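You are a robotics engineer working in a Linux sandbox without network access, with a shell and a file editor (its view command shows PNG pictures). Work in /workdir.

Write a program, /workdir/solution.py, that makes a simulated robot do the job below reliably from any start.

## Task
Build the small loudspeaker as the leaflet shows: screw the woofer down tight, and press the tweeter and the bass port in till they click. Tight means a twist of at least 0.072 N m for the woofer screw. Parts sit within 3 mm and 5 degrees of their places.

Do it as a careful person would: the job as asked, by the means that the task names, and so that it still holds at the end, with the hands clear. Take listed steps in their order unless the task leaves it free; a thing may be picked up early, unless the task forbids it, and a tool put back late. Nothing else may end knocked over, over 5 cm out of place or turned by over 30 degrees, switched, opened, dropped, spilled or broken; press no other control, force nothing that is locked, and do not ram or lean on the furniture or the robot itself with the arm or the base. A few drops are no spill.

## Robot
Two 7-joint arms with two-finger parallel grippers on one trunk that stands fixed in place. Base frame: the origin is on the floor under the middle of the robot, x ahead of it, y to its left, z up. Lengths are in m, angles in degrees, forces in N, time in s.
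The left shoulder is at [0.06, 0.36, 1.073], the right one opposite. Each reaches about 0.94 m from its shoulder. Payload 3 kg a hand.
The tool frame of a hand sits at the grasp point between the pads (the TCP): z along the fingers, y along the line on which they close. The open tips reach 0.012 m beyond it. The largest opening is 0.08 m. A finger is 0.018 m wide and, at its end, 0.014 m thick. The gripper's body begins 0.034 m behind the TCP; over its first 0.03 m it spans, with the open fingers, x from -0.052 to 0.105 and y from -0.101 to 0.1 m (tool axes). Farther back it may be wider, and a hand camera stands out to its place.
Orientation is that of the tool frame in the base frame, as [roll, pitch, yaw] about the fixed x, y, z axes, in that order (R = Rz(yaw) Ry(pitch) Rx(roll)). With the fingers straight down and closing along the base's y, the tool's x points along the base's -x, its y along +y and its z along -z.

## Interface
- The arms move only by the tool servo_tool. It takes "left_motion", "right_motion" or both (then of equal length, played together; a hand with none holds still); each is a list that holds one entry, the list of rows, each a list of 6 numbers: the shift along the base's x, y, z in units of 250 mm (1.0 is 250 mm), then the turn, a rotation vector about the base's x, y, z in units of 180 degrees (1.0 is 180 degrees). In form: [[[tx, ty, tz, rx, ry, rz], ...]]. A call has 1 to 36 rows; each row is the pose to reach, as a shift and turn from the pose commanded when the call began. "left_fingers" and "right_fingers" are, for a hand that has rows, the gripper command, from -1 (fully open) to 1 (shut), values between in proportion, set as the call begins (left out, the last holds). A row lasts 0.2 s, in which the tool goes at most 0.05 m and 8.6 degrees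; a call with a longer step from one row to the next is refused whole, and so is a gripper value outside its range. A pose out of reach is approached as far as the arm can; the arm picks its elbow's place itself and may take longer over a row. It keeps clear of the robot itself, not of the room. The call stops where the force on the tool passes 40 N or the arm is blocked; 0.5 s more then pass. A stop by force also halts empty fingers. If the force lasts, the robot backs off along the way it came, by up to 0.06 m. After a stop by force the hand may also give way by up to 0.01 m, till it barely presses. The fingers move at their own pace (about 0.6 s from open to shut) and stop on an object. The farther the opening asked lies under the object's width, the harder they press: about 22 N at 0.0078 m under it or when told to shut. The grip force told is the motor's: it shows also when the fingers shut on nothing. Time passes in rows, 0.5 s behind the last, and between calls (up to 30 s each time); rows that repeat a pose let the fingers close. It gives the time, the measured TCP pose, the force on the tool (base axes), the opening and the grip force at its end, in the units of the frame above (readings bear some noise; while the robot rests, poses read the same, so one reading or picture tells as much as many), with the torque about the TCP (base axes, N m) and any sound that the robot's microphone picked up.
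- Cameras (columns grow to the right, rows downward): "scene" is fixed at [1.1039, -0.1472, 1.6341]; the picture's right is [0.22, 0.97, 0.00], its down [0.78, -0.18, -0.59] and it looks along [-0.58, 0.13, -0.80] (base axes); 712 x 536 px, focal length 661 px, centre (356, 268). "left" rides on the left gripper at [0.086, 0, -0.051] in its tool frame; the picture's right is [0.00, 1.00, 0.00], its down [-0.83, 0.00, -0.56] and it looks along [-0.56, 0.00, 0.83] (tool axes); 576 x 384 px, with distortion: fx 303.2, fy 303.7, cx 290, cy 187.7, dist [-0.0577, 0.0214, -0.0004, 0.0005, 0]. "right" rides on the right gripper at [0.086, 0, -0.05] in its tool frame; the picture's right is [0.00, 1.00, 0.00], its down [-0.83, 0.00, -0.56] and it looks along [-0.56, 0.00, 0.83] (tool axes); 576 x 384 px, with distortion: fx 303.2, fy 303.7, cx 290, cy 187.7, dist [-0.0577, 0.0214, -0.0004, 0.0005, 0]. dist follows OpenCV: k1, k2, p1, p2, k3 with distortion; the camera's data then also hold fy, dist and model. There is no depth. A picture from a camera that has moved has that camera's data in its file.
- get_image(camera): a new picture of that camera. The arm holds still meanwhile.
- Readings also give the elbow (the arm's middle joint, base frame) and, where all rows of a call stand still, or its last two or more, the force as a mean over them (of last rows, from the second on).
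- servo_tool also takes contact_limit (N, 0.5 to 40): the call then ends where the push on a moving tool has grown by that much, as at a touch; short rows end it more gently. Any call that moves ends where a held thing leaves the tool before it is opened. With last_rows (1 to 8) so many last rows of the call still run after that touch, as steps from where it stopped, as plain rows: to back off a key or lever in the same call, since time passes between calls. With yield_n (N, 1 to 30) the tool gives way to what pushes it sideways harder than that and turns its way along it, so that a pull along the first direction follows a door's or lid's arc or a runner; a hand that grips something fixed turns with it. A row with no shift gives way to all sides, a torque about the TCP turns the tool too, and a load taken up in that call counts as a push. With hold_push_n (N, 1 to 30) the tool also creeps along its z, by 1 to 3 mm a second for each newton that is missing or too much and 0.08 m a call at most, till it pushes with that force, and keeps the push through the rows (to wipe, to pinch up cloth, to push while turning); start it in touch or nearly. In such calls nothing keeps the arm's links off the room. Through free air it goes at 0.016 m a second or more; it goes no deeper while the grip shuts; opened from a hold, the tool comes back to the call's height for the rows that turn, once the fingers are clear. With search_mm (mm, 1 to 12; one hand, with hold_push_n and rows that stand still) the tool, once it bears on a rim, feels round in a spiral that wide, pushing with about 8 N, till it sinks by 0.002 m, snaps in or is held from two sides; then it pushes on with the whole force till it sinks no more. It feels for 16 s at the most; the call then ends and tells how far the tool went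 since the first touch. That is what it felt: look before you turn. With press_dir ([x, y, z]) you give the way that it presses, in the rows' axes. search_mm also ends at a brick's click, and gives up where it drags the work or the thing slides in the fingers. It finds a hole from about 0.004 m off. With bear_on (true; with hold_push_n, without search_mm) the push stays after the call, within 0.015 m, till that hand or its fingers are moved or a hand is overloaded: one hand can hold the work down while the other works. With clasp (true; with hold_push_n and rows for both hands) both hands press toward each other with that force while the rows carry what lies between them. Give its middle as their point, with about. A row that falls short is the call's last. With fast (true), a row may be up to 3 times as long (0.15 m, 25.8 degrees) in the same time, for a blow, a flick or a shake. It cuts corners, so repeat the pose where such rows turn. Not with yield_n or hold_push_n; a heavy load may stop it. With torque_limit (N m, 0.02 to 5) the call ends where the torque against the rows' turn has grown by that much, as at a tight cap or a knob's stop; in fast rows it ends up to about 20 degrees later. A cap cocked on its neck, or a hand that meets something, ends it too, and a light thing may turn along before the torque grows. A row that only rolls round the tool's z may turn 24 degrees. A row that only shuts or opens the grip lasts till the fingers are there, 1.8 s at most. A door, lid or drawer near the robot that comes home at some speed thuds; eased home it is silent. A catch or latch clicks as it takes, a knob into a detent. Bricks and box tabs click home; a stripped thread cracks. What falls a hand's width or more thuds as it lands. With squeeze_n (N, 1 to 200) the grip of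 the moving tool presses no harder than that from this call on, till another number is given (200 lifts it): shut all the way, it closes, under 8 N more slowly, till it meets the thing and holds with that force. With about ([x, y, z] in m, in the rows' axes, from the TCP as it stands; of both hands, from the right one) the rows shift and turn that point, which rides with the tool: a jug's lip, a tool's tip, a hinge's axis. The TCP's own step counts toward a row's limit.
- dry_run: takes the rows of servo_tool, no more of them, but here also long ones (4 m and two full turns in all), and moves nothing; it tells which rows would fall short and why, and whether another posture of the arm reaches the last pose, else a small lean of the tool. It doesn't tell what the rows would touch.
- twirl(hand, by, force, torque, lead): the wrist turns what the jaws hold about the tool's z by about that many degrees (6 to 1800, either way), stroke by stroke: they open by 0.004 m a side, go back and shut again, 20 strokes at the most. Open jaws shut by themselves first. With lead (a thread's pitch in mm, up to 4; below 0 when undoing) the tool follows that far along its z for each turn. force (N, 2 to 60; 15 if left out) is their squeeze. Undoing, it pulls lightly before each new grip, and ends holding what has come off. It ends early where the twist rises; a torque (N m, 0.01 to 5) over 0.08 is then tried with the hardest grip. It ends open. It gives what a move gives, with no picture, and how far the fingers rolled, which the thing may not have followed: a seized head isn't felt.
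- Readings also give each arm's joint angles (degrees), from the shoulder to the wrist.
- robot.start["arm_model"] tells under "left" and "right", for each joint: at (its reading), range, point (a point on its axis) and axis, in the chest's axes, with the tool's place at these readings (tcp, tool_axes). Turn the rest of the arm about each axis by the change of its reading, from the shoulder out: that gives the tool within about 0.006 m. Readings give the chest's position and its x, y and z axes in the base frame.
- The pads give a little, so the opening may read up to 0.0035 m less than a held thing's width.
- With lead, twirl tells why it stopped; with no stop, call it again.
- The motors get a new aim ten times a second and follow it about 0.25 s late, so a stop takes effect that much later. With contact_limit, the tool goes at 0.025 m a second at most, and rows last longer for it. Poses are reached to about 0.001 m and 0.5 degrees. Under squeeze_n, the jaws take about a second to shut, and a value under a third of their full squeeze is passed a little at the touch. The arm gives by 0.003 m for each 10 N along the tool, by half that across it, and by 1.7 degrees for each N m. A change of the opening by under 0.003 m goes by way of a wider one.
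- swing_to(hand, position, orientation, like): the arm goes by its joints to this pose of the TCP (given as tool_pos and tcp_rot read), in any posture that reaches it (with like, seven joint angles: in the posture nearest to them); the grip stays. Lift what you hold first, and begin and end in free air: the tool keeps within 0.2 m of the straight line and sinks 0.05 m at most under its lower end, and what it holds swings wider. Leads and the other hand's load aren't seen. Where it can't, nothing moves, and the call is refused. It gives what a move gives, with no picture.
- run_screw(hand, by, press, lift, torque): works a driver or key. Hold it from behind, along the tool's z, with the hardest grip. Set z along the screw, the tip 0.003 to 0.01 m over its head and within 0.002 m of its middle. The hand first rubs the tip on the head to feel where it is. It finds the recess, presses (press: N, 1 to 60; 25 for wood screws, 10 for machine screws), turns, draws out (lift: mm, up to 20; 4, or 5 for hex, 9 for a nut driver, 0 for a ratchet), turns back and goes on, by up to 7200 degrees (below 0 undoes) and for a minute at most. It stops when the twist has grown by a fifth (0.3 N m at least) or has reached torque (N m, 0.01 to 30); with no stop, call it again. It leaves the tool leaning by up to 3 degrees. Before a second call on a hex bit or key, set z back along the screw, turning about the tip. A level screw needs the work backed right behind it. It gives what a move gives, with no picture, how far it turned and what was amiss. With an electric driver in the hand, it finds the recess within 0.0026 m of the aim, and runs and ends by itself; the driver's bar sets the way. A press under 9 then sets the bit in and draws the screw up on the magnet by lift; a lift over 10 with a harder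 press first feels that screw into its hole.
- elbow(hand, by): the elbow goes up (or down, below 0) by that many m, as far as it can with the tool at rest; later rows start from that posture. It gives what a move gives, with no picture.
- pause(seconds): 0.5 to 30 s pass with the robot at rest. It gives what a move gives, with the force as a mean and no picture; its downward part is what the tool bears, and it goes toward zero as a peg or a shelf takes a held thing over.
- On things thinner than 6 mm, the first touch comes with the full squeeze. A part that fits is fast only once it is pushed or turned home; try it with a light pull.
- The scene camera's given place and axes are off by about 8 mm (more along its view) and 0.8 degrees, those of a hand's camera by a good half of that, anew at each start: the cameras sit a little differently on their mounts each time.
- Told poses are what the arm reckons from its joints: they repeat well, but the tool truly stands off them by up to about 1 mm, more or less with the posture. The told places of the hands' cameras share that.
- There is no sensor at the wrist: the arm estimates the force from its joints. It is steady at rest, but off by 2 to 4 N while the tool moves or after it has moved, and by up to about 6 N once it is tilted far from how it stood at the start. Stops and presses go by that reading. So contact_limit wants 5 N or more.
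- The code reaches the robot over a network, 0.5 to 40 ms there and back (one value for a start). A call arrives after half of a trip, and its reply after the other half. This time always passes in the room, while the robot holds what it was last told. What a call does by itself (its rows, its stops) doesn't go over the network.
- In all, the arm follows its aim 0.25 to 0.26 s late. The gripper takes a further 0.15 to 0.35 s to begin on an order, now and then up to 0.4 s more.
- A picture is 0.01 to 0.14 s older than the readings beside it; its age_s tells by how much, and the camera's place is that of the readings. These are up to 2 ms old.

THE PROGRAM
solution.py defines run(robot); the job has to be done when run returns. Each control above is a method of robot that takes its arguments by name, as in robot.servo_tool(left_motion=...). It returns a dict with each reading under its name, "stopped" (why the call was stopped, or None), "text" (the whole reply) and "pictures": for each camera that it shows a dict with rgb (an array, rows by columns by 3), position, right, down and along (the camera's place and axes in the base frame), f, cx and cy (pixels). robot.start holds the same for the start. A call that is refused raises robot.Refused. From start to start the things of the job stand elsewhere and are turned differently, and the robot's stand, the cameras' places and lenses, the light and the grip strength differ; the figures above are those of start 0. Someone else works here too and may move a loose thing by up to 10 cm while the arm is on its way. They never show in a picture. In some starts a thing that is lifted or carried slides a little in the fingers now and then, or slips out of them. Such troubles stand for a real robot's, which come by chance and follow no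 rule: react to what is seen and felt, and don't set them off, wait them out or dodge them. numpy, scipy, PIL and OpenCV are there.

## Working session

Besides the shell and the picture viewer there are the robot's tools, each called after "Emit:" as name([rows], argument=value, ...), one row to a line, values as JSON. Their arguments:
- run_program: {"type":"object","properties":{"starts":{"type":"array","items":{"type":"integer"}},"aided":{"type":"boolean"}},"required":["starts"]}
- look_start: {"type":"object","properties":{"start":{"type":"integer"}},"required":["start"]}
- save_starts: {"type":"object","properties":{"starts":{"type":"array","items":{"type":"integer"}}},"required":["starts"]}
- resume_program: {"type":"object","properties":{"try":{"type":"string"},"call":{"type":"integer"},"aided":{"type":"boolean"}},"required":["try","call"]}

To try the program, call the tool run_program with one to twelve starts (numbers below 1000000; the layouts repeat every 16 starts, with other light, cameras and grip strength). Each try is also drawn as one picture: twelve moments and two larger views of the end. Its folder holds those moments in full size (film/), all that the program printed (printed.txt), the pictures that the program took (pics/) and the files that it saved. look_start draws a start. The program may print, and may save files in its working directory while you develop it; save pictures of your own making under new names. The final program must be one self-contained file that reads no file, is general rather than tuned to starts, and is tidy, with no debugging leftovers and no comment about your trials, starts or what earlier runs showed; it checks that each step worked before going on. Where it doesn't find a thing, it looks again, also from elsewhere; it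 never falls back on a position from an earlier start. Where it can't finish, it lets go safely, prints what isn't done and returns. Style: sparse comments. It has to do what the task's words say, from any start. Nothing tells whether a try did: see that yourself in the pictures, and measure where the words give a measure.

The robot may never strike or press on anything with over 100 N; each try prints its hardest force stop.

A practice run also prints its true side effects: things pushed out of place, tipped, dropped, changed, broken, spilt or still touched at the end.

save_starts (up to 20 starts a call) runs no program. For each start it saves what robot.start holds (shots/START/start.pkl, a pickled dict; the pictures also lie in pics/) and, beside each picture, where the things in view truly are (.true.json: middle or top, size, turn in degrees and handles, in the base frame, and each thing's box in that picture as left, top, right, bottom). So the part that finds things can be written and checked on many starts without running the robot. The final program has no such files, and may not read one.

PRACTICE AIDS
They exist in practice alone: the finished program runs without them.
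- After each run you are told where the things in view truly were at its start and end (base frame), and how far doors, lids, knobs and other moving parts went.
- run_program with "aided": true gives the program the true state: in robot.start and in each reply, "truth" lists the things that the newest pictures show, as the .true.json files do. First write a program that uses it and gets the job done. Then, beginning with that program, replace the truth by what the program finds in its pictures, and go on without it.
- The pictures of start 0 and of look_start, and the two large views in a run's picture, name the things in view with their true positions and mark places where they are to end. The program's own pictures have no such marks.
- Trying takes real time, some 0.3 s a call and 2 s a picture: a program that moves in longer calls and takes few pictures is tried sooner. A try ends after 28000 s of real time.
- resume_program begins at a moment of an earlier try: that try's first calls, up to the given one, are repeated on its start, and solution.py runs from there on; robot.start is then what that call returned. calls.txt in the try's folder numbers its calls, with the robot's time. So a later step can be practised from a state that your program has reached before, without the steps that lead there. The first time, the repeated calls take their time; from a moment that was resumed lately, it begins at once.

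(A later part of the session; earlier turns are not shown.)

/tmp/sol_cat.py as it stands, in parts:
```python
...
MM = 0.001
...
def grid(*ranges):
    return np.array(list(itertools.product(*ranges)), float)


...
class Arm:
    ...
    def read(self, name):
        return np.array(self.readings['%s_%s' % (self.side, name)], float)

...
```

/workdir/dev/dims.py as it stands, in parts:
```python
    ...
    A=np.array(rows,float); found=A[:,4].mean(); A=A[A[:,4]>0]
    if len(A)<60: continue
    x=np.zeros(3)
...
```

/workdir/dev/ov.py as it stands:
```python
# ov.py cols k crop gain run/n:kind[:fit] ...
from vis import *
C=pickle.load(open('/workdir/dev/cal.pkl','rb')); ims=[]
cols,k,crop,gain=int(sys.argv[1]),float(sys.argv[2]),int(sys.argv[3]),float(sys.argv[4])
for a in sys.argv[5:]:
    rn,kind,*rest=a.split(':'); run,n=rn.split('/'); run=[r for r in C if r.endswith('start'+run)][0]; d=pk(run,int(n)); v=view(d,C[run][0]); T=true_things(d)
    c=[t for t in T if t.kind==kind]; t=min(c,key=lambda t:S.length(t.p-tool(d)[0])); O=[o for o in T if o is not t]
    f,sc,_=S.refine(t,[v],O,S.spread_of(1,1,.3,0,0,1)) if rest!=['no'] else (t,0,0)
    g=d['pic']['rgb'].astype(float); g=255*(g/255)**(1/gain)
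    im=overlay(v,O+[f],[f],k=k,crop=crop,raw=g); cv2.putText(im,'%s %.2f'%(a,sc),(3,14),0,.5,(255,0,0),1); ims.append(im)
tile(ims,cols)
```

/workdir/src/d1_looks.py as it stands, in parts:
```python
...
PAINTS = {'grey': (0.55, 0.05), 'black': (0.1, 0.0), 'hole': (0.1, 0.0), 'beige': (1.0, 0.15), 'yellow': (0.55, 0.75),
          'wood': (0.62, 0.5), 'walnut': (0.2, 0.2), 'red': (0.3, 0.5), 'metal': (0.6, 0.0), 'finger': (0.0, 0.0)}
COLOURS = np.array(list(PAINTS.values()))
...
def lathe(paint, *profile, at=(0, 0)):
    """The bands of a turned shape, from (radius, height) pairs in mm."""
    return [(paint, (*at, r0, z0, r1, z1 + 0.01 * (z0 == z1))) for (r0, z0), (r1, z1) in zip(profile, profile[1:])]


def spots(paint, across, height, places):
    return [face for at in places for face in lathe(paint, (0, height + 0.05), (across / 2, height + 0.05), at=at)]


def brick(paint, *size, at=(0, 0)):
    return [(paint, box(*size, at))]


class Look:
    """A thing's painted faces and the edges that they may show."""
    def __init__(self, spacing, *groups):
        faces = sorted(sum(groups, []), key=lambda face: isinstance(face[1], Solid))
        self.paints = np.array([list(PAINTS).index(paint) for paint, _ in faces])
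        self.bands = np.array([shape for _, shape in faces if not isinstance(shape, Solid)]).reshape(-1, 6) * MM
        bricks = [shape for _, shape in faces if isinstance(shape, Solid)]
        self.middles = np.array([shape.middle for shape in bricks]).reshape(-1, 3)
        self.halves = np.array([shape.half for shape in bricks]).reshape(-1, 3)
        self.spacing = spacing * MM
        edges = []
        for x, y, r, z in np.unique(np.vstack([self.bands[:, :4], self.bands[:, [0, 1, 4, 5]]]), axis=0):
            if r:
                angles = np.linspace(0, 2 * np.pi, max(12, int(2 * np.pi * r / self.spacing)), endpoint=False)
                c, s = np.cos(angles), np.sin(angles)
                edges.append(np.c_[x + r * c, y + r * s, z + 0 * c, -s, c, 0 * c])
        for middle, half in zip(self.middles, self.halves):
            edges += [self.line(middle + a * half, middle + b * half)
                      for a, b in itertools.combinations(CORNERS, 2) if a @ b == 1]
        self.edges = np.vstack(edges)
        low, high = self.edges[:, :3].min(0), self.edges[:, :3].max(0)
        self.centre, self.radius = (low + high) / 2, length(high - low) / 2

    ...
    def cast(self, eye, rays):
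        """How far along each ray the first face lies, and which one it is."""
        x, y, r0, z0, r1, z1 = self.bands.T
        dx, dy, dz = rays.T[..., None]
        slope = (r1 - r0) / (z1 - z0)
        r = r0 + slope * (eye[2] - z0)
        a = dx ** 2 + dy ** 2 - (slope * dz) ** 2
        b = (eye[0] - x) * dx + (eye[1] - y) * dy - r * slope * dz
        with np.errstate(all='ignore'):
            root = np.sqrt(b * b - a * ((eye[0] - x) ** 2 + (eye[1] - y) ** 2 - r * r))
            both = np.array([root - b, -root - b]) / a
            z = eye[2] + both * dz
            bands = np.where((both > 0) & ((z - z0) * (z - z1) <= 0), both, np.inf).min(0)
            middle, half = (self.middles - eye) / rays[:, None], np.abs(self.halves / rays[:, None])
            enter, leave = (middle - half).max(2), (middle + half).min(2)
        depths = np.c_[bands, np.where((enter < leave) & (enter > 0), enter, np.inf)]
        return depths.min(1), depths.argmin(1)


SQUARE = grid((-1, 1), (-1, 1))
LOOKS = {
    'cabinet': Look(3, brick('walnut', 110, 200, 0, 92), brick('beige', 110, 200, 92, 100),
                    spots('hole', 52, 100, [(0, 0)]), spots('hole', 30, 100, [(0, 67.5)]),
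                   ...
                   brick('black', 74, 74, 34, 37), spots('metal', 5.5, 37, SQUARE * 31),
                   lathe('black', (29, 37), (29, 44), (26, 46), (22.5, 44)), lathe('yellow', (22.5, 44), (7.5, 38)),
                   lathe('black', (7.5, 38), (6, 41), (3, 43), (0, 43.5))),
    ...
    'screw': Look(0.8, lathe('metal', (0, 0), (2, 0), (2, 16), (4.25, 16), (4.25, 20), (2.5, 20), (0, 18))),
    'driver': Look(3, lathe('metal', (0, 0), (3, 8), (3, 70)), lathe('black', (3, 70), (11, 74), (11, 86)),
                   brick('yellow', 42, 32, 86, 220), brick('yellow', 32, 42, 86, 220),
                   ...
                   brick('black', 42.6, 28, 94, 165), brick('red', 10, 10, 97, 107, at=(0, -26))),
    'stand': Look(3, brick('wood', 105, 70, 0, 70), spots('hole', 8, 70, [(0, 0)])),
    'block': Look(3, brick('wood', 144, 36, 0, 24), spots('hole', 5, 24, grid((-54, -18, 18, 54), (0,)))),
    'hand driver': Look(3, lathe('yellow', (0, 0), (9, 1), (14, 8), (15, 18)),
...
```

View /tmp/o.png

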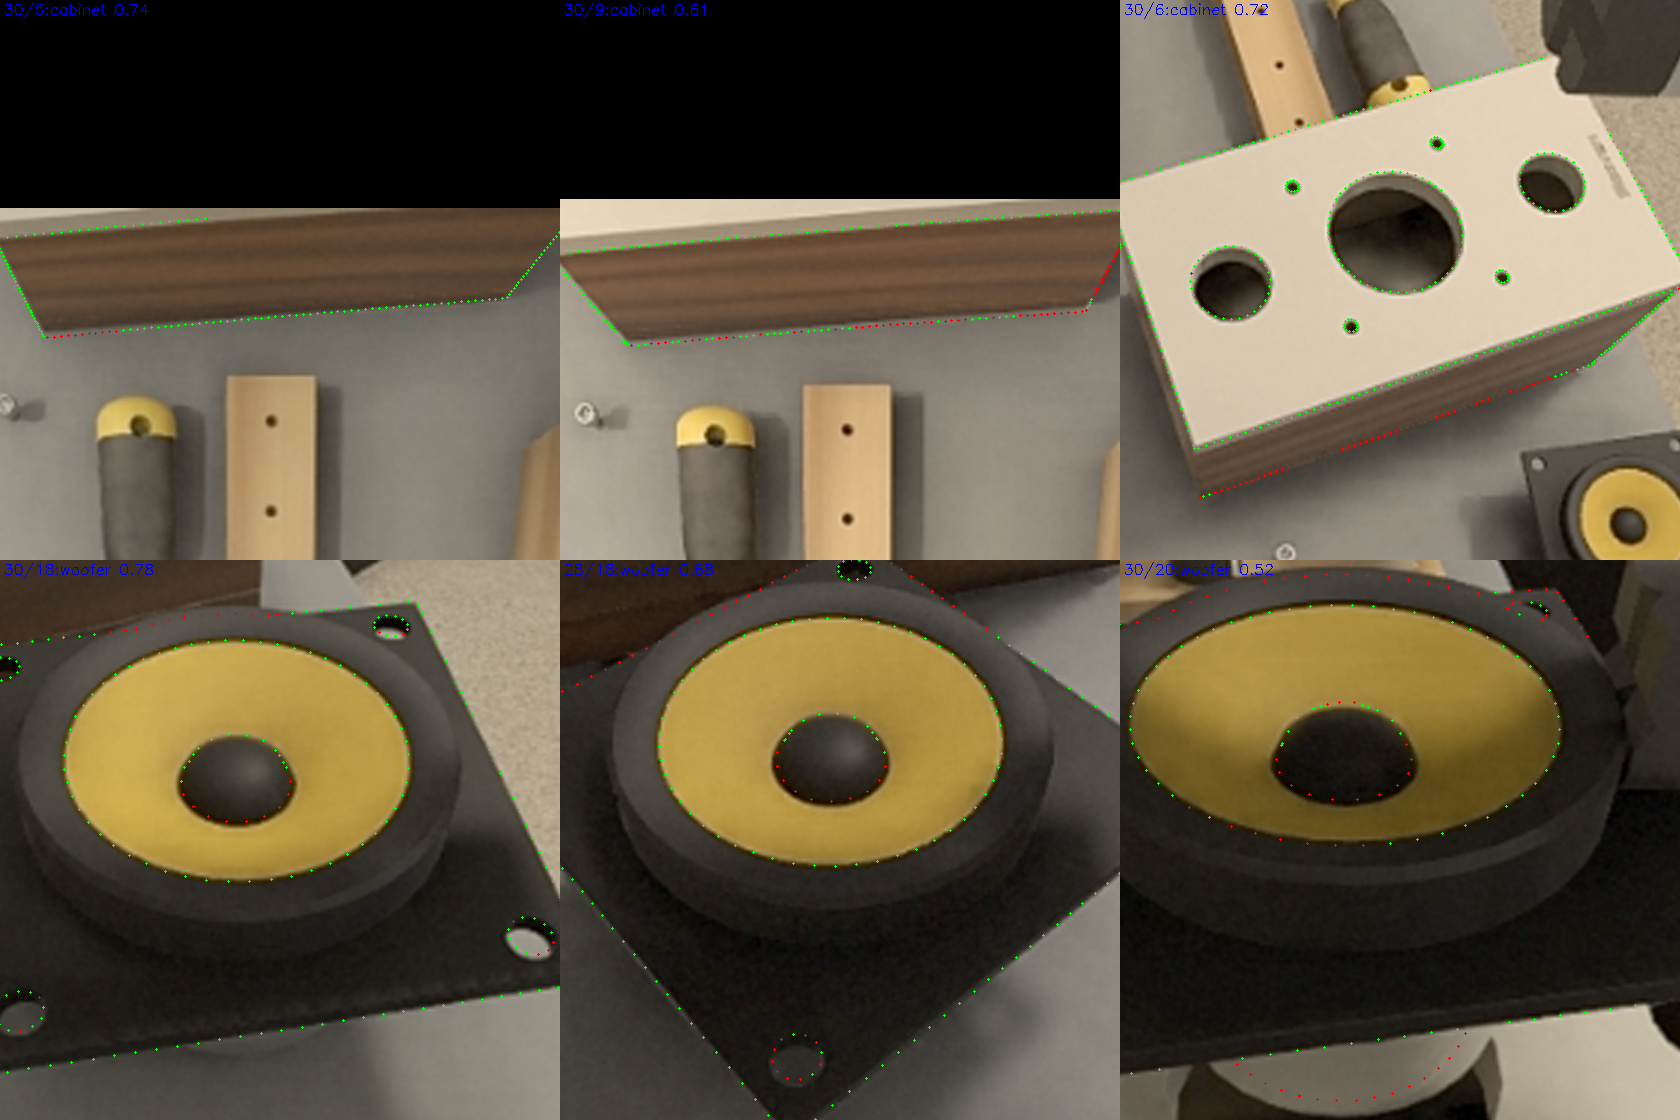

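```bash
cd /workdir && python - <<'E'
s=open('src/d1_looks.py').read()
s=s.replace('''def spots(paint, across, height, places):
    return [face for at in places for face in lathe(paint, (0, height + 0.05), (across / 2, height + 0.05), at=at)]
''','''def bores(wall, floor, across, low, high, places):
    """Holes through a brick; one without a floor is open below."""
    return [face for at in places for face in lathe(wall, (across / 2, high), (across / 2, low), at=at)
            + (lathe(floor, (across / 2, low), (0, low), at=at) if floor else [])]
''')
s=s.replace('''        self.spacing = spacing * MM
''','''        self.holes = self.bands[(self.bands[:, 2] == self.bands[:, 4]) & (self.bands[:, 3] > self.bands[:, 5]), :3]
        self.spacing = spacing * MM
''')
s=s.replace('''        depths = np.c_[bands, np.where((enter < leave) & (enter > 0), enter, np.inf)]
''','''        solid = (enter < leave) & (enter > 0)
        for x, y, r in self.holes:
            solid &= np.hypot(eye[0] + enter * dx - x, eye[1] + enter * dy - y) > r
        depths = np.c_[bands, np.where(solid, enter, np.inf)]
''')
a=s.index("    'cabinet': Look"); b=s.index("                   lathe('black', (29, 37)")
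s=s[:a]+'''    'cabinet': Look(3, brick('walnut', 110, 200, 0, 91), brick('grey', 110, 200, 91, 99.9),
                    brick('beige', 110, 200, 99.9, 100), bores('grey', 'hole', 52.2, 91, 100, [(0, 0)]),
                    bores('grey', 'hole', 30.3, 91, 100, [(0, 67.5)]), bores('grey', 'hole', 26.3, 91, 100, [(0, -67.5)]),
                    bores('hole', 'hole', 5, 91, 100, SQUARE * 31)),
    'woofer': Look(2.5, lathe('grey', (0, 0), (22, 0), (22, 16)), lathe('black', (22, 16), (25, 34)),
                   brick('black', 74, 74, 34, 37), bores('black', None, 5.5, 34, 37, SQUARE * 31),
'''+s[b:]
s=s.replace("spots('hole', 8, 70, [(0, 0)])","bores('hole', 'hole', 8, 60, 70, [(0, 0)])").replace("spots('hole', 5, 24, grid((-54, -18, 18, 54), (0,)))","bores('hole', 'hole', 5, 14, 24, grid((-54, -18, 18, 54), (0,)))")
s=s.replace("'walnut': (0.2, 0.2)","'walnut': (0.32, 0.25)").replace("(7.5, 38)","(8, 38)")
open('src/d1_looks.py','w').write(s)
E
cd dev; python cal.py | sed 's/L \[.*far-all/far-all/' | head -4; python dims.py cabinet add_view; python dims.py woofer calibrate,take,aim; python dims.py tweeter calibrate,take,aim; python dims.py port calibrate,take,aim; python dims.py screw take,aim,height
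```

```text
034_start10 cab [-0.3   0.42] 0.8 far-all 3.9 rms [0.71 0.68 0.21 0.09] sc 0.73 1.6
034_start5 cab [0.2  0.26] -0.3 far-all 1.5 rms [1.07 0.99 0.36 0.16] sc 0.66 1.6
034_start6 cab [-0.  -0.3] 0.3 far-all 1.3 rms [0.56 0.29 0.14 0.06] sc 0.75 1.5
034_start7 cab [-0.03 -0.79] -0.4 far-all 2.8 rms [0.83 0.51 0.37 0.14] sc 0.7 1.5
cabinet fits 204 score [0.69 0.79 0.87]
circ 13.2 100.0            n 4536 found 1.00 d(r|x,y,z) [ 0.01  0.   -0.36] mad 0.29
circ 13.2 91.0             n 2127 found 1.00 d(r|x,y,z) [ 0.52  0.   -3.92] mad 0.46
circ 15.2 100.0            n 5226 found 1.00 d(r|x,y,z) [ 0.05  0.   -0.27] mad 0.30
circ 15.2 91.0             n 2486 found 0.98 d(r|x,y,z) [ 0.24  0.   -3.38] mad 0.38
circ 2.5 100.0             n 8174 found 1.00 d(r|x,y,z) [0.   0.   0.01] mad 0.16
circ 26.1 100.0            n 9260 found 1.00 d(r|x,y,z) [-0.01  0.   -0.02] mad 0.21
circ 26.1 91.0             n 5458 found 1.00 d(r|x,y,z) [ 0.39  0.   -3.39] mad 0.37
edge - 100.0 0.0           n 1635 found 0.90 d(r|x,y,z) [ 0.   -0.31  0.74] mad 0.49
edge - 100.0 100.0         n 10797 found 0.99 d(r|x,y,z) [ 0.    0.2  -0.25] mad 0.17
edge - 100.0 91.0          n 4298 found 1.00 d(r|x,y,z) [ 0.   -0.15  2.24] mad 0.26
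edge - 100.0 99.9          n 21602 found 0.99 d(r|x,y,z) [ 0.    0.2  -0.16] mad 0.17
edge 55.0 - 0.0            n 5483 found 0.79 d(r|x,y,z) [1.6  0.   7.34] mad 0.41
edge 55.0 - 100.0          n 22400 found 0.99 d(r|x,y,z) [ 0.02  0.   -0.04] mad 0.12
edge 55.0 - 91.0           n 13426 found 1.00 d(r|x,y,z) [-1.23  0.   -4.35] mad 0.58
edge 55.0 - 99.9           n 44814 found 0.99 d(r|x,y,z) [0.02 0.   0.06] mad 0.12
edge 55.0 100.0 -          n 6125 found 0.88 d(r|x,y,z) [ 0.07 -0.37  0.  ] mad 0.32
limb 13.2 100.0            n 498 found 1.00 d(r|x,y,z) [-0.13  0.    0.  ] mad 0.28
limb 15.2 100.0            n 538 found 1.00 d(r|x,y,z) [-0.05  0.    0.  ] mad 0.35
limb 2.5 100.0             n 1140 found 1.00 d(r|x,y,z) [-0.01  0.    0.  ] mad 0.15
limb 26.1 100.0            n 575 found 1.00 d(r|x,y,z) [-0.12  0.    0.  ] mad 0.25
woofer fits 235 score [0.68 0.86 0.95]
circ 2.8 34.0              n 1558 found 0.94 d(r|x,y,z) [0.2  0.   0.29] mad 0.35
circ 2.8 37.0              n 1706 found 0.91 d(r|x,y,z) [ 0.28  0.   -0.37] mad 0.37
circ 22.0 0.0              n 258 found 0.99 d(r|x,y,z) [0.58 0.   1.25] mad 0.22
circ 22.5 44.0             n 9422 found 1.00 d(r|x,y,z) [-0.04  0.    0.11] mad 0.15
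circ 26.0 46.0             n 562 found 0.90 d(r|x,y,z) [0.62 0.   0.67] mad 0.51
circ 29.0 44.0             n 286 found 0.93 d(r|x,y,z) [-0.38  0.    1.43] mad 0.35
circ 3.0 43.0              n 91 found 1.00 d(r|x,y,z) [ 0.5   0.   -0.97] mad 0.33
circ 6.0 41.0              n 467 found 1.00 d(r|x,y,z) [ 0.6   0.   -0.88] mad 0.20
circ 8.0 38.0              n 2768 found 1.00 d(r|x,y,z) [ 0.05  0.   -0.24] mad 0.18
edge - 37.0 34.0           n 3756 found 0.99 d(r|x,y,z) [ 0.   -0.04 -0.05] mad 0.18
edge - 37.0 37.0           n 5802 found 0.98 d(r|x,y,z) [ 0.    0.01 -0.2 ] mad 0.18
edge 37.0 - 34.0           n 4380 found 0.99 d(r|x,y,z) [-0.05  0.   -0.06] mad 0.15
edge 37.0 - 37.0           n 4851 found 0.97 d(r|x,y,z) [-0.01  0.   -0.19] mad 0.19
edge 37.0 37.0 -           n 693 found 0.97 d(r|x,y,z) [0.   0.06 0.  ] mad 0.29
limb 2.8 37.0              n 124 found 0.91 d(r|x,y,z) [0.37 0.   0.  ] mad 0.62
limb 29.0 44.0             n 89 found 0.92 d(r|x,y,z) [1.86 0.   0.  ] mad 0.47
limb 6.0 41.0              n 115 found 0.99 d(r|x,y,z) [-0.76  0.    0.  ] mad 0.30
limb 8.0 38.0              n 420 found 1.00 d(r|x,y,z) [0.12 0.   0.  ] mad 0.18
tweeter fits 171 score [0.38 0.71 0.85]
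circ 14.0 0.0              n 112 found 0.73 d(r|x,y,z) [ 0.54  0.   -1.95] mad 0.37
circ 19.0 25.0             n 286 found 0.94 d(r|x,y,z) [ 0.55  0.   -0.47] mad 0.54
circ 21.0 13.0             n 8376 found 0.99 d(r|x,y,z) [-0.02  0.    0.59] mad 0.42
circ 21.0 24.0             n 4310 found 0.99 d(r|x,y,z) [ 0.04  0.   -0.38] mad 0.26
circ 7.0 22.5              n 2685 found 0.93 d(r|x,y,z) [ 0.77  0.   -1.31] mad 1.02
circ 9.5 19.0              n 3161 found 1.00 d(r|x,y,z) [ 0.54  0.   -0.96] mad 0.28
limb 21.0 13.0             n 1182 found 0.99 d(r|x,y,z) [0.05 0.   0.  ] mad 0.23
limb 9.5 19.0              n 637 found 1.00 d(r|x,y,z) [-0.03  0.    0.  ] mad 0.27
port fits 174 score [0.56 0.83 0.94]
circ 12.5 0.0              n 5195 found 0.99 d(r|x,y,z) [-0.13  0.    0.05] mad 0.33
circ 16.0 65.0             n 90 found 0.95 d(r|x,y,z) [ 0.7   0.   -0.07] mad 0.24
circ 18.0 60.0             n 3070 found 1.00 d(r|x,y,z) [-0.12  0.   -0.5 ] mad 0.19
circ 18.0 64.0             n 2873 found 0.98 d(r|x,y,z) [-0.09  0.    0.46] mad 0.21
limb 12.5 0.0              n 5849 found 0.99 d(r|x,y,z) [0.2 0.  0. ] mad 0.28
limb 18.0 60.0             n 549 found 0.99 d(r|x,y,z) [-0.1  0.   0. ] mad 0.16
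screw fits 495 score [0.36 0.57 0.76]
circ 2.0 0.0               n 2146 found 0.94 d(r|x,y,z) [0.1  0.   0.53] mad 0.84
circ 2.5 20.0              n 17313 found 0.99 d(r|x,y,z) [0.23 0.   0.13] mad 0.83
circ 4.2 16.0              n 14930 found 0.97 d(r|x,y,z) [-0.04  0.   -0.1 ] mad 0.56
circ 4.2 20.0              n 14311 found 0.98 d(r|x,y,z) [-0.16  0.   -0.12] mad 0.88
limb 2.0 0.0               n 4698 found 0.95 d(r|x,y,z) [0.33 0.   0.  ] mad 0.72
limb 2.5 20.0              n 434 found 1.00 d(r|x,y,z) [0.03 0.   0.  ] mad 0.43
limb 4.2 16.0              n 4930 found 0.97 d(r|x,y,z) [0.09 0.   0.  ] mad 0.47
```

```bash
cd /workdir/dev; python ov.py 4 3 420 2 30/44:tweeter 30/45:tweeter 30/46:tweeter 28/44:tweeter 30/49:port 30/50:port 30/51:port 31/12:port; cp /tmp/o.png /tmp/o1.png; python ov.py 6 6 280 1.5 30/21:screw 30/22:screw 30/23:screw 30/24:screw 30/25:screw 30/26:screw 28/21:screw 28/22:screw 28/23:screw 28/24:screw 31/25:screw 31/27:screw; python -c "
import cv2,numpy as np; cv2.imwrite('/tmp/o.png',np.vstack([cv2.imread('/tmp/o1.png'),cv2.imread('/tmp/o.png')]))"
```

```text
(no output)
```

View /tmp/o.png

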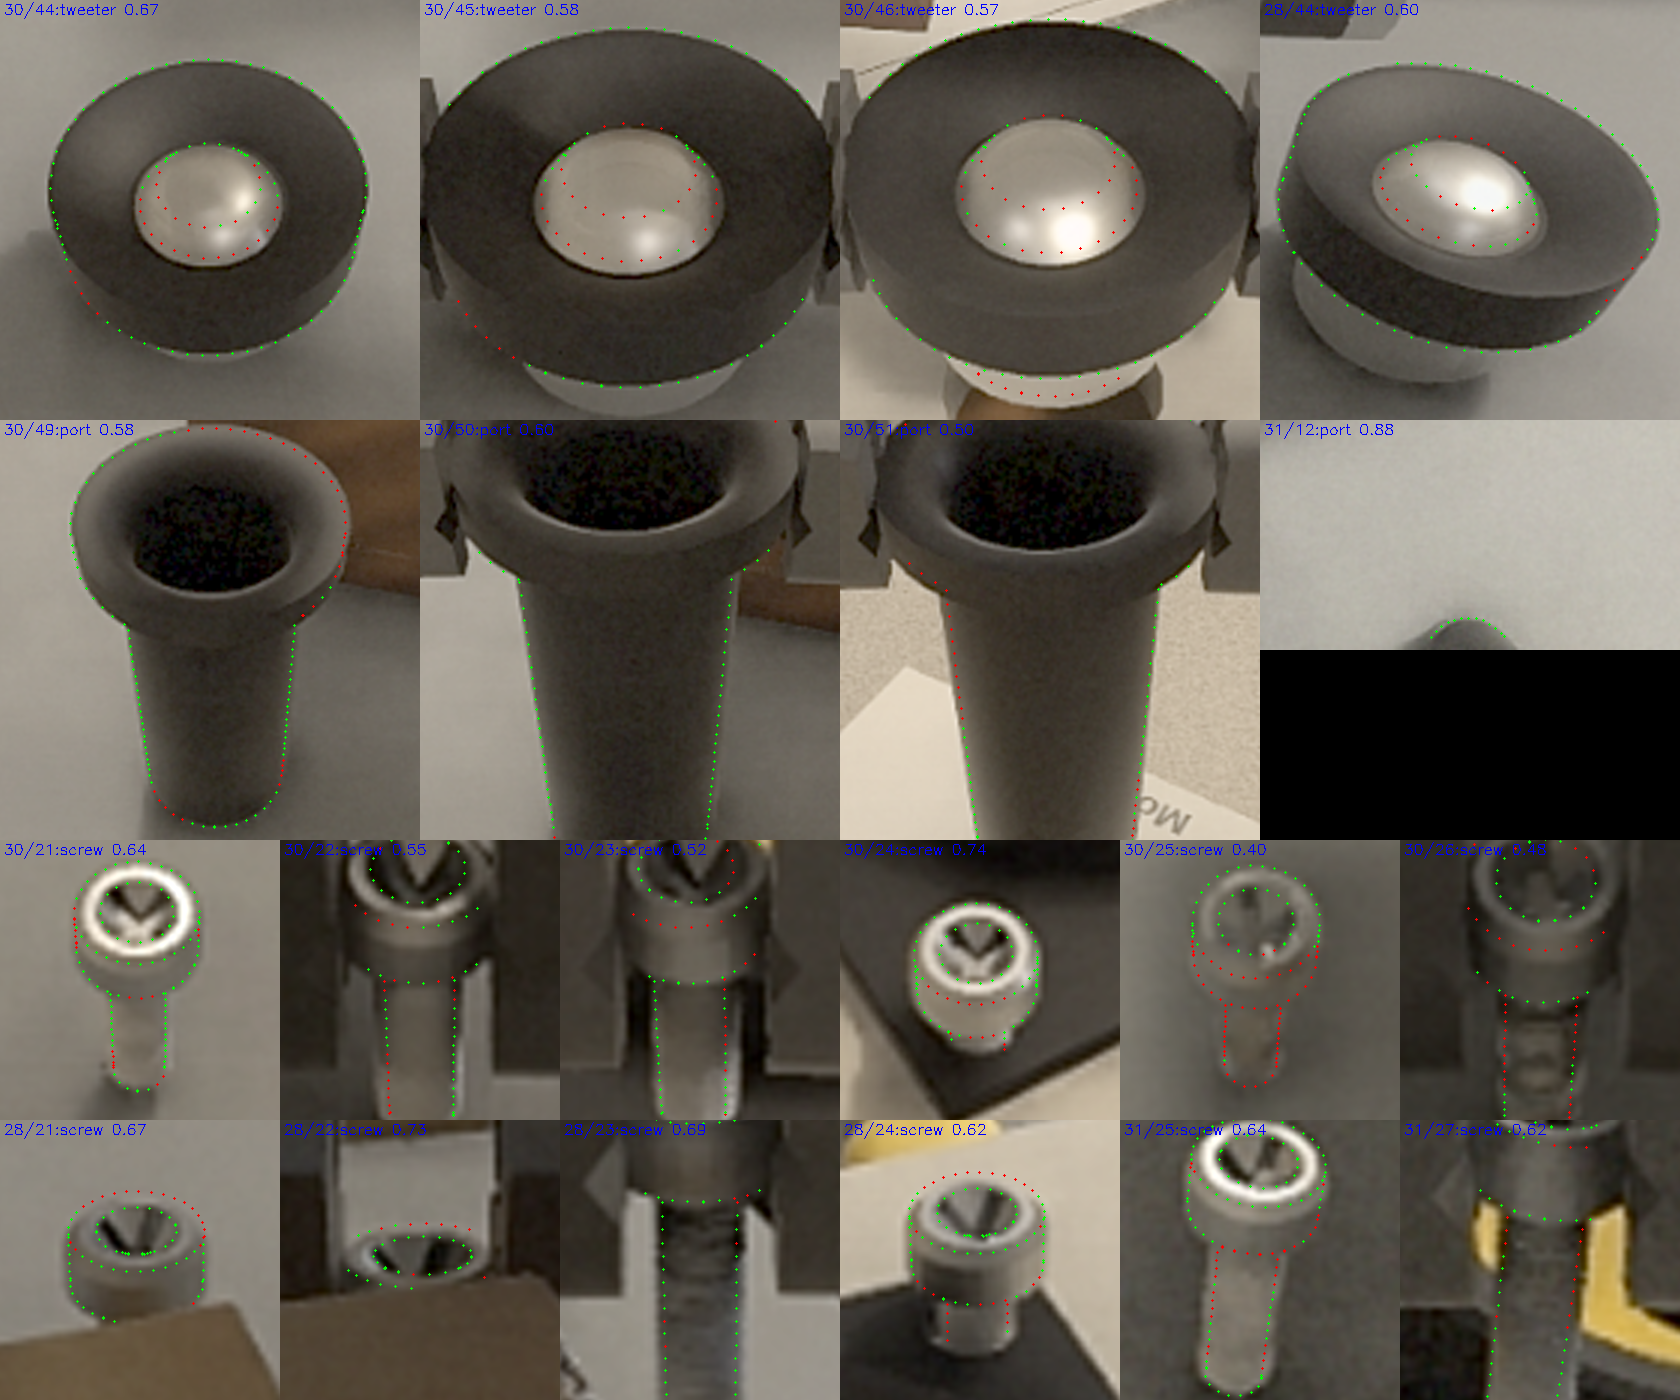

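```bash
cd /workdir && python - <<'E'
s=open('src/d1_looks.py').read()
a=s.index("    'cabinet': Look"); b=s.index("    'driver': Look")
s=s[:a]+'''    'cabinet': Look(3, brick('walnut', 110, 200, 0, 88), brick('grey', 110, 200, 88, 99.99),
                    brick('beige', 110, 200, 99.99, 100), bores('grey', 'hole', 52.2, 88, 100, [(0, 0)]),
                    bores('grey', 'hole', 30.3, 88, 100, [(0, 67.5)]), bores('grey', 'hole', 26.3, 88, 100, [(0, -67.5)]),
                    bores('hole', 'hole', 5, 88, 100, SQUARE * 31)),
    'woofer': Look(2.5, lathe('grey', (0, 0), (22, 0), (22, 16)), lathe('black', (22, 16), (25, 34)),
                   brick('black', 74, 74, 34, 37), bores('black', None, 6, 34, 37, SQUARE * 31),
                   lathe('black', (29, 37), (29, 45), (26.5, 46.5), (22.5, 44)), lathe('yellow', (22.5, 44), (8, 37.8)),
                   lathe('black', (8, 37.8), (6.5, 40.2), (3.5, 42), (0, 42.7))),
    'tweeter': Look(2, lathe('grey', (0, 0), (14.8, 0), (14.8, 13)),
                    lathe('black', (14.8, 13), (21, 13), (21, 23.7), (19.5, 24.5), (10, 18)),
                    lathe('grey', (10, 18), (7.6, 21.3), (4, 23.2), (0, 24))),
    'port': Look(2, lathe('black', (0, 0), (12.6, 0), (12.6, 59.7), (17.9, 59.7), (17.9, 64.5), (0, 64.5))),
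    'screw': Look(0.8, lathe('metal', (0, 0), (2.4, 0), (2.4, 16), (4.25, 16), (4.25, 19.1), (3.6, 20), (2.6, 20), (0, 18))),
'''+s[b:]
s=s.replace("        self.edges = np.vstack(edges)\n","        edges = np.vstack(edges)\n        self.edges = edges[np.sort(np.unique(edges[:, :3].round(4), axis=0, return_index=True)[1])]\n")
open('src/d1_looks.py','w').write(s)
E
cd dev; python cal.py | sed 's/L \[.*far-all/far-all/' | head -4; python dims.py cabinet add_view | grep -v limb;  python dims.py tweeter calibrate,take,aim; python dims.py screw take,aim,height; for k in driver stand block "hand driver" rack leaflet; do python dims.py "$k" add_view,take,aim; done;  python ov.py 4 2 420 1.3 30/37:driver 30/39:driver 30/4:driver 31/9:driver 30/8:driver 30/43:stand 30/4:rack "30/3:hand driver"
```

```text
034_start10 cab [-0.34  0.4 ] 0.9 far-all 2.4 rms [0.69 0.68 0.35 0.12] sc 0.72 1.1
034_start5 cab [0.08 0.33] -0.4 far-all 1.4 rms [1.07 1.02 0.5  0.14] sc 0.65 1.1
034_start6 cab [-0.05 -0.28] 0.3 far-all 1.3 rms [0.55 0.29 0.21 0.06] sc 0.73 1.0
034_start7 cab [-0.07 -0.71] -0.4 far-all 3.5 rms [0.82 0.47 0.38 0.13] sc 0.68 1.0
cabinet fits 204 score [0.68 0.81 0.89]
circ 13.2 100.0            n 4536 found 1.00 d(r|x,y,z) [ 0.02  0.   -0.38] mad 0.27
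circ 13.2 88.0             n 2041 found 0.99 d(r|x,y,z) [ 0.5   0.   -0.91] mad 0.38
circ 15.2 100.0            n 5225 found 1.00 d(r|x,y,z) [ 0.06  0.   -0.33] mad 0.25
circ 15.2 88.0             n 2345 found 0.95 d(r|x,y,z) [ 0.31  0.   -0.55] mad 0.30
circ 2.5 100.0             n 8165 found 1.00 d(r|x,y,z) [ 0.    0.   -0.07] mad 0.14
circ 26.1 100.0            n 9250 found 1.00 d(r|x,y,z) [ 0.02  0.   -0.13] mad 0.18
circ 26.1 88.0             n 5427 found 1.00 d(r|x,y,z) [ 0.42  0.   -0.52] mad 0.33
edge - 100.0 0.0           n 1634 found 0.89 d(r|x,y,z) [ 0.    0.11 -0.23] mad 0.38
edge - 100.0 100.0         n 10797 found 0.99 d(r|x,y,z) [ 0.    0.29 -0.34] mad 0.18
edge - 100.0 88.0          n 2134 found 1.00 d(r|x,y,z) [ 0.   -0.28  1.19] mad 0.27
edge 55.0 - 0.0            n 5467 found 0.79 d(r|x,y,z) [1.35 0.   4.75] mad 0.36
edge 55.0 - 100.0          n 22266 found 0.99 d(r|x,y,z) [ 0.09  0.   -0.16] mad 0.11
edge 55.0 - 88.0           n 6740 found 1.00 d(r|x,y,z) [-1.06  0.   -2.54] mad 0.31
edge 55.0 100.0 -          n 5731 found 0.90 d(r|x,y,z) [-0.   -0.04  0.  ] mad 0.21
tweeter fits 158 score [0.48 0.84 0.92]
circ 10.0 18.0             n 3386 found 1.00 d(r|x,y,z) [0.07 0.   0.04] mad 0.24
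circ 19.5 24.5             n 390 found 0.96 d(r|x,y,z) [ 0.17  0.   -0.19] mad 0.35
circ 21.0 13.0             n 4002 found 0.99 d(r|x,y,z) [-0.01  0.    0.71] mad 0.37
circ 21.0 23.7             n 4262 found 0.99 d(r|x,y,z) [ 0.04  0.   -0.18] mad 0.22
circ 7.6 21.3              n 727 found 1.00 d(r|x,y,z) [ 0.18  0.   -0.21] mad 0.22
limb 10.0 18.0             n 631 found 1.00 d(r|x,y,z) [0.22 0.   0.  ] mad 0.30
limb 21.0 13.0             n 1143 found 0.99 d(r|x,y,z) [0.02 0.   0.  ] mad 0.21
screw fits 488 score [0.42 0.59 0.75]
circ 2.4 0.0               n 1223 found 0.94 d(r|x,y,z) [-0.11  0.    0.61] mad 0.70
circ 2.4 16.0              n 68 found 0.99 d(r|x,y,z) [-0.08  0.    0.01] mad 0.37
circ 2.6 20.0              n 9139 found 0.99 d(r|x,y,z) [0.25 0.   0.09] mad 0.93
circ 3.6 20.0              n 12510 found 0.99 d(r|x,y,z) [0.13 0.   0.06] mad 0.83
circ 4.2 16.0              n 7788 found 0.98 d(r|x,y,z) [-0.01  0.   -0.19] mad 0.65
circ 4.2 19.1              n 12970 found 0.99 d(r|x,y,z) [ 0.02  0.   -0.12] mad 0.63
limb 2.4 0.0               n 4640 found 0.95 d(r|x,y,z) [0.03 0.   0.  ] mad 0.51
limb 2.6 20.0              n 441 found 1.00 d(r|x,y,z) [0.07 0.   0.  ] mad 0.61
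limb 4.2 16.0              n 3296 found 0.97 d(r|x,y,z) [0.12 0.   0.  ] mad 0.47
driver fits 163 score [0.24 0.38 0.5 ]
circ 3.0 8.0               n 330 found 0.81 d(r|x,y,z) [-0.14  0.   -2.44] mad 1.19
circ 5.0 220.0             n 342 found 0.72 d(r|x,y,z) [-1.3   0.   -0.16] mad 1.16
circ 5.0 86.0              n 153 found 0.16 d(r|x,y,z) [-1.13  0.    0.42] mad 2.64
edge - 21.0 107.0          n 210 found 0.92 d(r|x,y,z) [0.   1.11 5.03] mad 0.85
edge - 21.0 220.0          n 523 found 0.76 d(r|x,y,z) [ 0.   -0.85 -0.36] mad 1.06
edge - 21.0 86.0           n 122 found 0.18 d(r|x,y,z) [ 0.   -3.14  0.05] mad 0.72
edge - 31.0 107.0          n 254 found 0.82 d(r|x,y,z) [ 0.   -0.43  0.75] mad 0.46
edge - 31.0 97.0           n 214 found 0.91 d(r|x,y,z) [0.   0.33 0.35] mad 0.56
edge 21.0 - 220.0          n 520 found 0.85 d(r|x,y,z) [-0.74  0.   -1.13] mad 1.26
edge 21.0 - 86.0           n 223 found 0.19 d(r|x,y,z) [-1.68  0.    0.18] mad 2.45
edge 21.3 - 94.0           n 551 found 0.47 d(r|x,y,z) [-0.85  0.    0.23] mad 3.40
edge 21.3 14.0 -           n 3466 found 0.71 d(r|x,y,z) [-0.04 -0.66  0.  ] mad 0.43
edge 5.0 - 107.0           n 271 found 0.68 d(r|x,y,z) [-1.17  0.   -2.79] mad 1.13
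edge 5.0 - 97.0            n 374 found 0.90 d(r|x,y,z) [-0.07  0.    0.33] mad 0.73
edge 5.0 21.0 -            n 95 found 0.44 d(r|x,y,z) [1.39 0.88 0.  ] mad 1.19
edge 5.0 31.0 -            n 507 found 0.83 d(r|x,y,z) [-1.02  0.13  0.  ] mad 0.45
limb 3.0 8.0               n 952 found 0.84 d(r|x,y,z) [-0.15  0.    0.  ] mad 1.12
limb 5.0 86.0              n 8784 found 0.82 d(r|x,y,z) [-0.04  0.    0.  ] mad 0.43
stand fits 305 score [0.47 0.75 0.88]
circ 4.0 70.0              n 897 found 0.99 d(r|x,y,z) [ 1.11  0.   -0.05] mad 0.44
edge - 35.0 0.0            n 5608 found 0.99 d(r|x,y,z) [0.   0.02 0.42] mad 0.29
edge - 35.0 70.0           n 5631 found 0.99 d(r|x,y,z) [ 0.    0.09 -0.03] mad 0.22
edge 52.5 - 0.0            n 3442 found 0.94 d(r|x,y,z) [-0.01  0.    0.61] mad 0.45
edge 52.5 - 70.0           n 2909 found 0.99 d(r|x,y,z) [0.06 0.   0.  ] mad 0.27
edge 52.5 35.0 -           n 8079 found 0.94 d(r|x,y,z) [-0.07  0.05  0.  ] mad 0.23
block fits 313 score [0.53 0.79 0.9 ]
circ 2.5 24.0              n 11502 found 1.00 d(r|x,y,z) [-0.16  0.   -0.11] mad 0.28
edge - 18.0 0.0            n 8249 found 0.99 d(r|x,y,z) [ 0.   -0.44 -0.45] mad 0.26
edge - 18.0 24.0           n 13840 found 1.00 d(r|x,y,z) [ 0.    0.01 -0.19] mad 0.17
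edge 72.0 - 0.0            n 769 found 0.86 d(r|x,y,z) [-2.31  0.   -1.61] mad 1.39
edge 72.0 - 24.0           n 3290 found 1.00 d(r|x,y,z) [ 0.08  0.   -0.04] mad 0.24
edge 72.0 18.0 -           n 2338 found 0.81 d(r|x,y,z) [-0.41 -0.03  0.  ] mad 0.59
limb 2.5 24.0              n 1106 found 1.00 d(r|x,y,z) [-0.17  0.    0.  ] mad 0.19
hand driver fits 258 score [0.25 0.42 0.52]
circ 11.0 82.0             n 2089 found 0.86 d(r|x,y,z) [-1.    0.   -4.38] mad 0.56
circ 12.0 98.0             n 1808 found 0.98 d(r|x,y,z) [-0.43  0.   -0.83] mad 0.73
circ 14.0 8.0              n 515 found 0.96 d(r|x,y,z) [ 1.97  0.   -0.34] mad 0.60
circ 15.0 18.0             n 2883 found 0.97 d(r|x,y,z) [ 1.08  0.   -0.34] mad 0.56
circ 16.0 45.0             n 555 found 0.90 d(r|x,y,z) [-0.26  0.    0.31] mad 0.63
circ 3.0 106.0             n 523 found 0.87 d(r|x,y,z) [ 2.3   0.   -4.67] mad 0.55
circ 3.0 195.0             n 779 found 0.72 d(r|x,y,z) [-1.17  0.    0.32] mad 2.00
circ 9.0 1.0               n 952 found 0.95 d(r|x,y,z) [0.93 0.   0.41] mad 0.54
limb 11.0 82.0             n 2381 found 0.97 d(r|x,y,z) [0.86 0.   0.  ] mad 0.56
limb 12.0 98.0             n 1120 found 1.00 d(r|x,y,z) [-1.16  0.    0.  ] mad 0.69
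limb 14.0 8.0              n 1169 found 0.93 d(r|x,y,z) [1.9 0.  0. ] mad 0.58
limb 15.0 18.0             n 3305 found 0.85 d(r|x,y,z) [0.37 0.   0.  ] mad 0.68
limb 16.0 45.0             n 4909 found 0.88 d(r|x,y,z) [0.74 0.   0.  ] mad 0.68
limb 3.0 106.0             n 9533 found 0.98 d(r|x,y,z) [-0.98  0.    0.  ] mad 0.93
limb 3.0 195.0             n 538 found 0.49 d(r|x,y,z) [-0.73  0.    0.  ] mad 1.39
limb 9.0 1.0               n 785 found 0.97 d(r|x,y,z) [1.94 0.   0.  ] mad 0.57
rack fits 5 score [0.22 0.33 0.42]
edge 59.0 - 0.0            n 206 found 0.99 d(r|x,y,z) [0.21 0.   0.34] mad 0.42
leaflet fits 98 score [0.26 0.7  0.9 ]
edge - 0.0 -0.0            n 4942 found 0.99 d(r|x,y,z) [ 0.   -1.55  0.67] mad 0.34
edge 213.0 - -0.0          n 1931 found 1.00 d(r|x,y,z) [-1.34  0.    1.66] mad 0.41
edge 213.0 - -2.0          n 199 found 0.98 d(r|x,y,z) [-0.44  0.    0.15] mad 0.69Traceback (most recent call last):
  File "/workdir/dev/dims.py", line 42, in <module>
    print(' '.join(map(str,key)).ljust(26),'n',len(A),'found %.2f'%found,'d(r|x,y,z)',x,'mad %.2f'%np.median(np.abs(r)))
                   ~~~^^^^^^^^^
TypeError: 'NoneType' object is not iterable
Traceback (most recent call last):
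  File "/workdir/dev/ov.py", line 7, in <module>
    c=[t for t in T if t.kind==kind]; t=min(c,key=lambda t:S.length(t.p-tool(d)[0])); O=[o for o in T if o is not t]
                                        ~~~^^^^^^^^^^^^^^^^^^^^^^^^^^^^^^^^^^^^^^^^^
ValueError: min() iterable argument is empty
```

View /tmp/o.png

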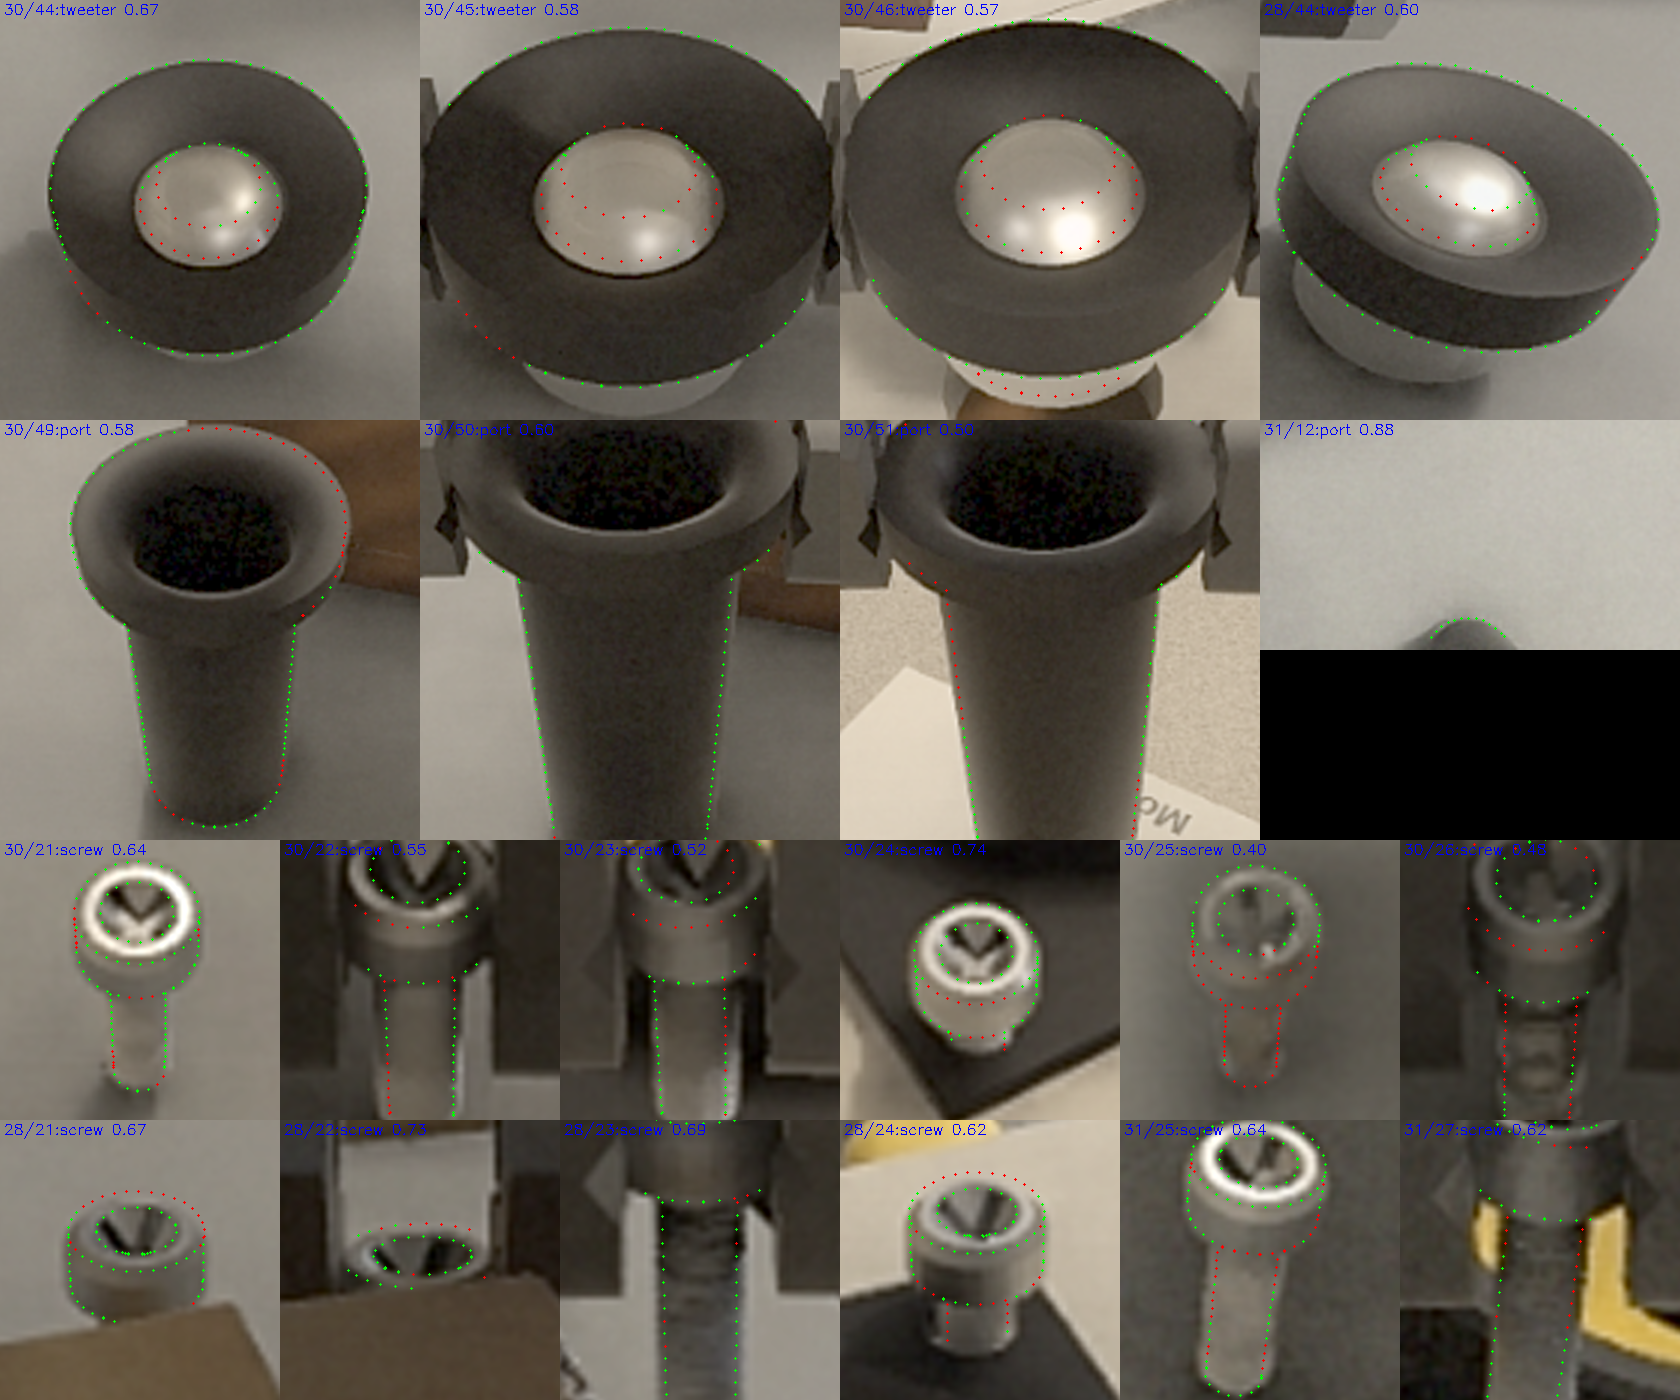

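```bash
cd /workdir/dev; sed -i 's/if len(A)<60: continue/if len(A)<60 or key is None: continue/' dims.py; rm /tmp/o.png; python ov.py 3 1.5 460 1.3 30/37:driver:no 30/39:driver:no 30/4:driver:no 30/5:driver:no 30/8:driver:no 31/12:driver:no
```

```text
(no output)
```

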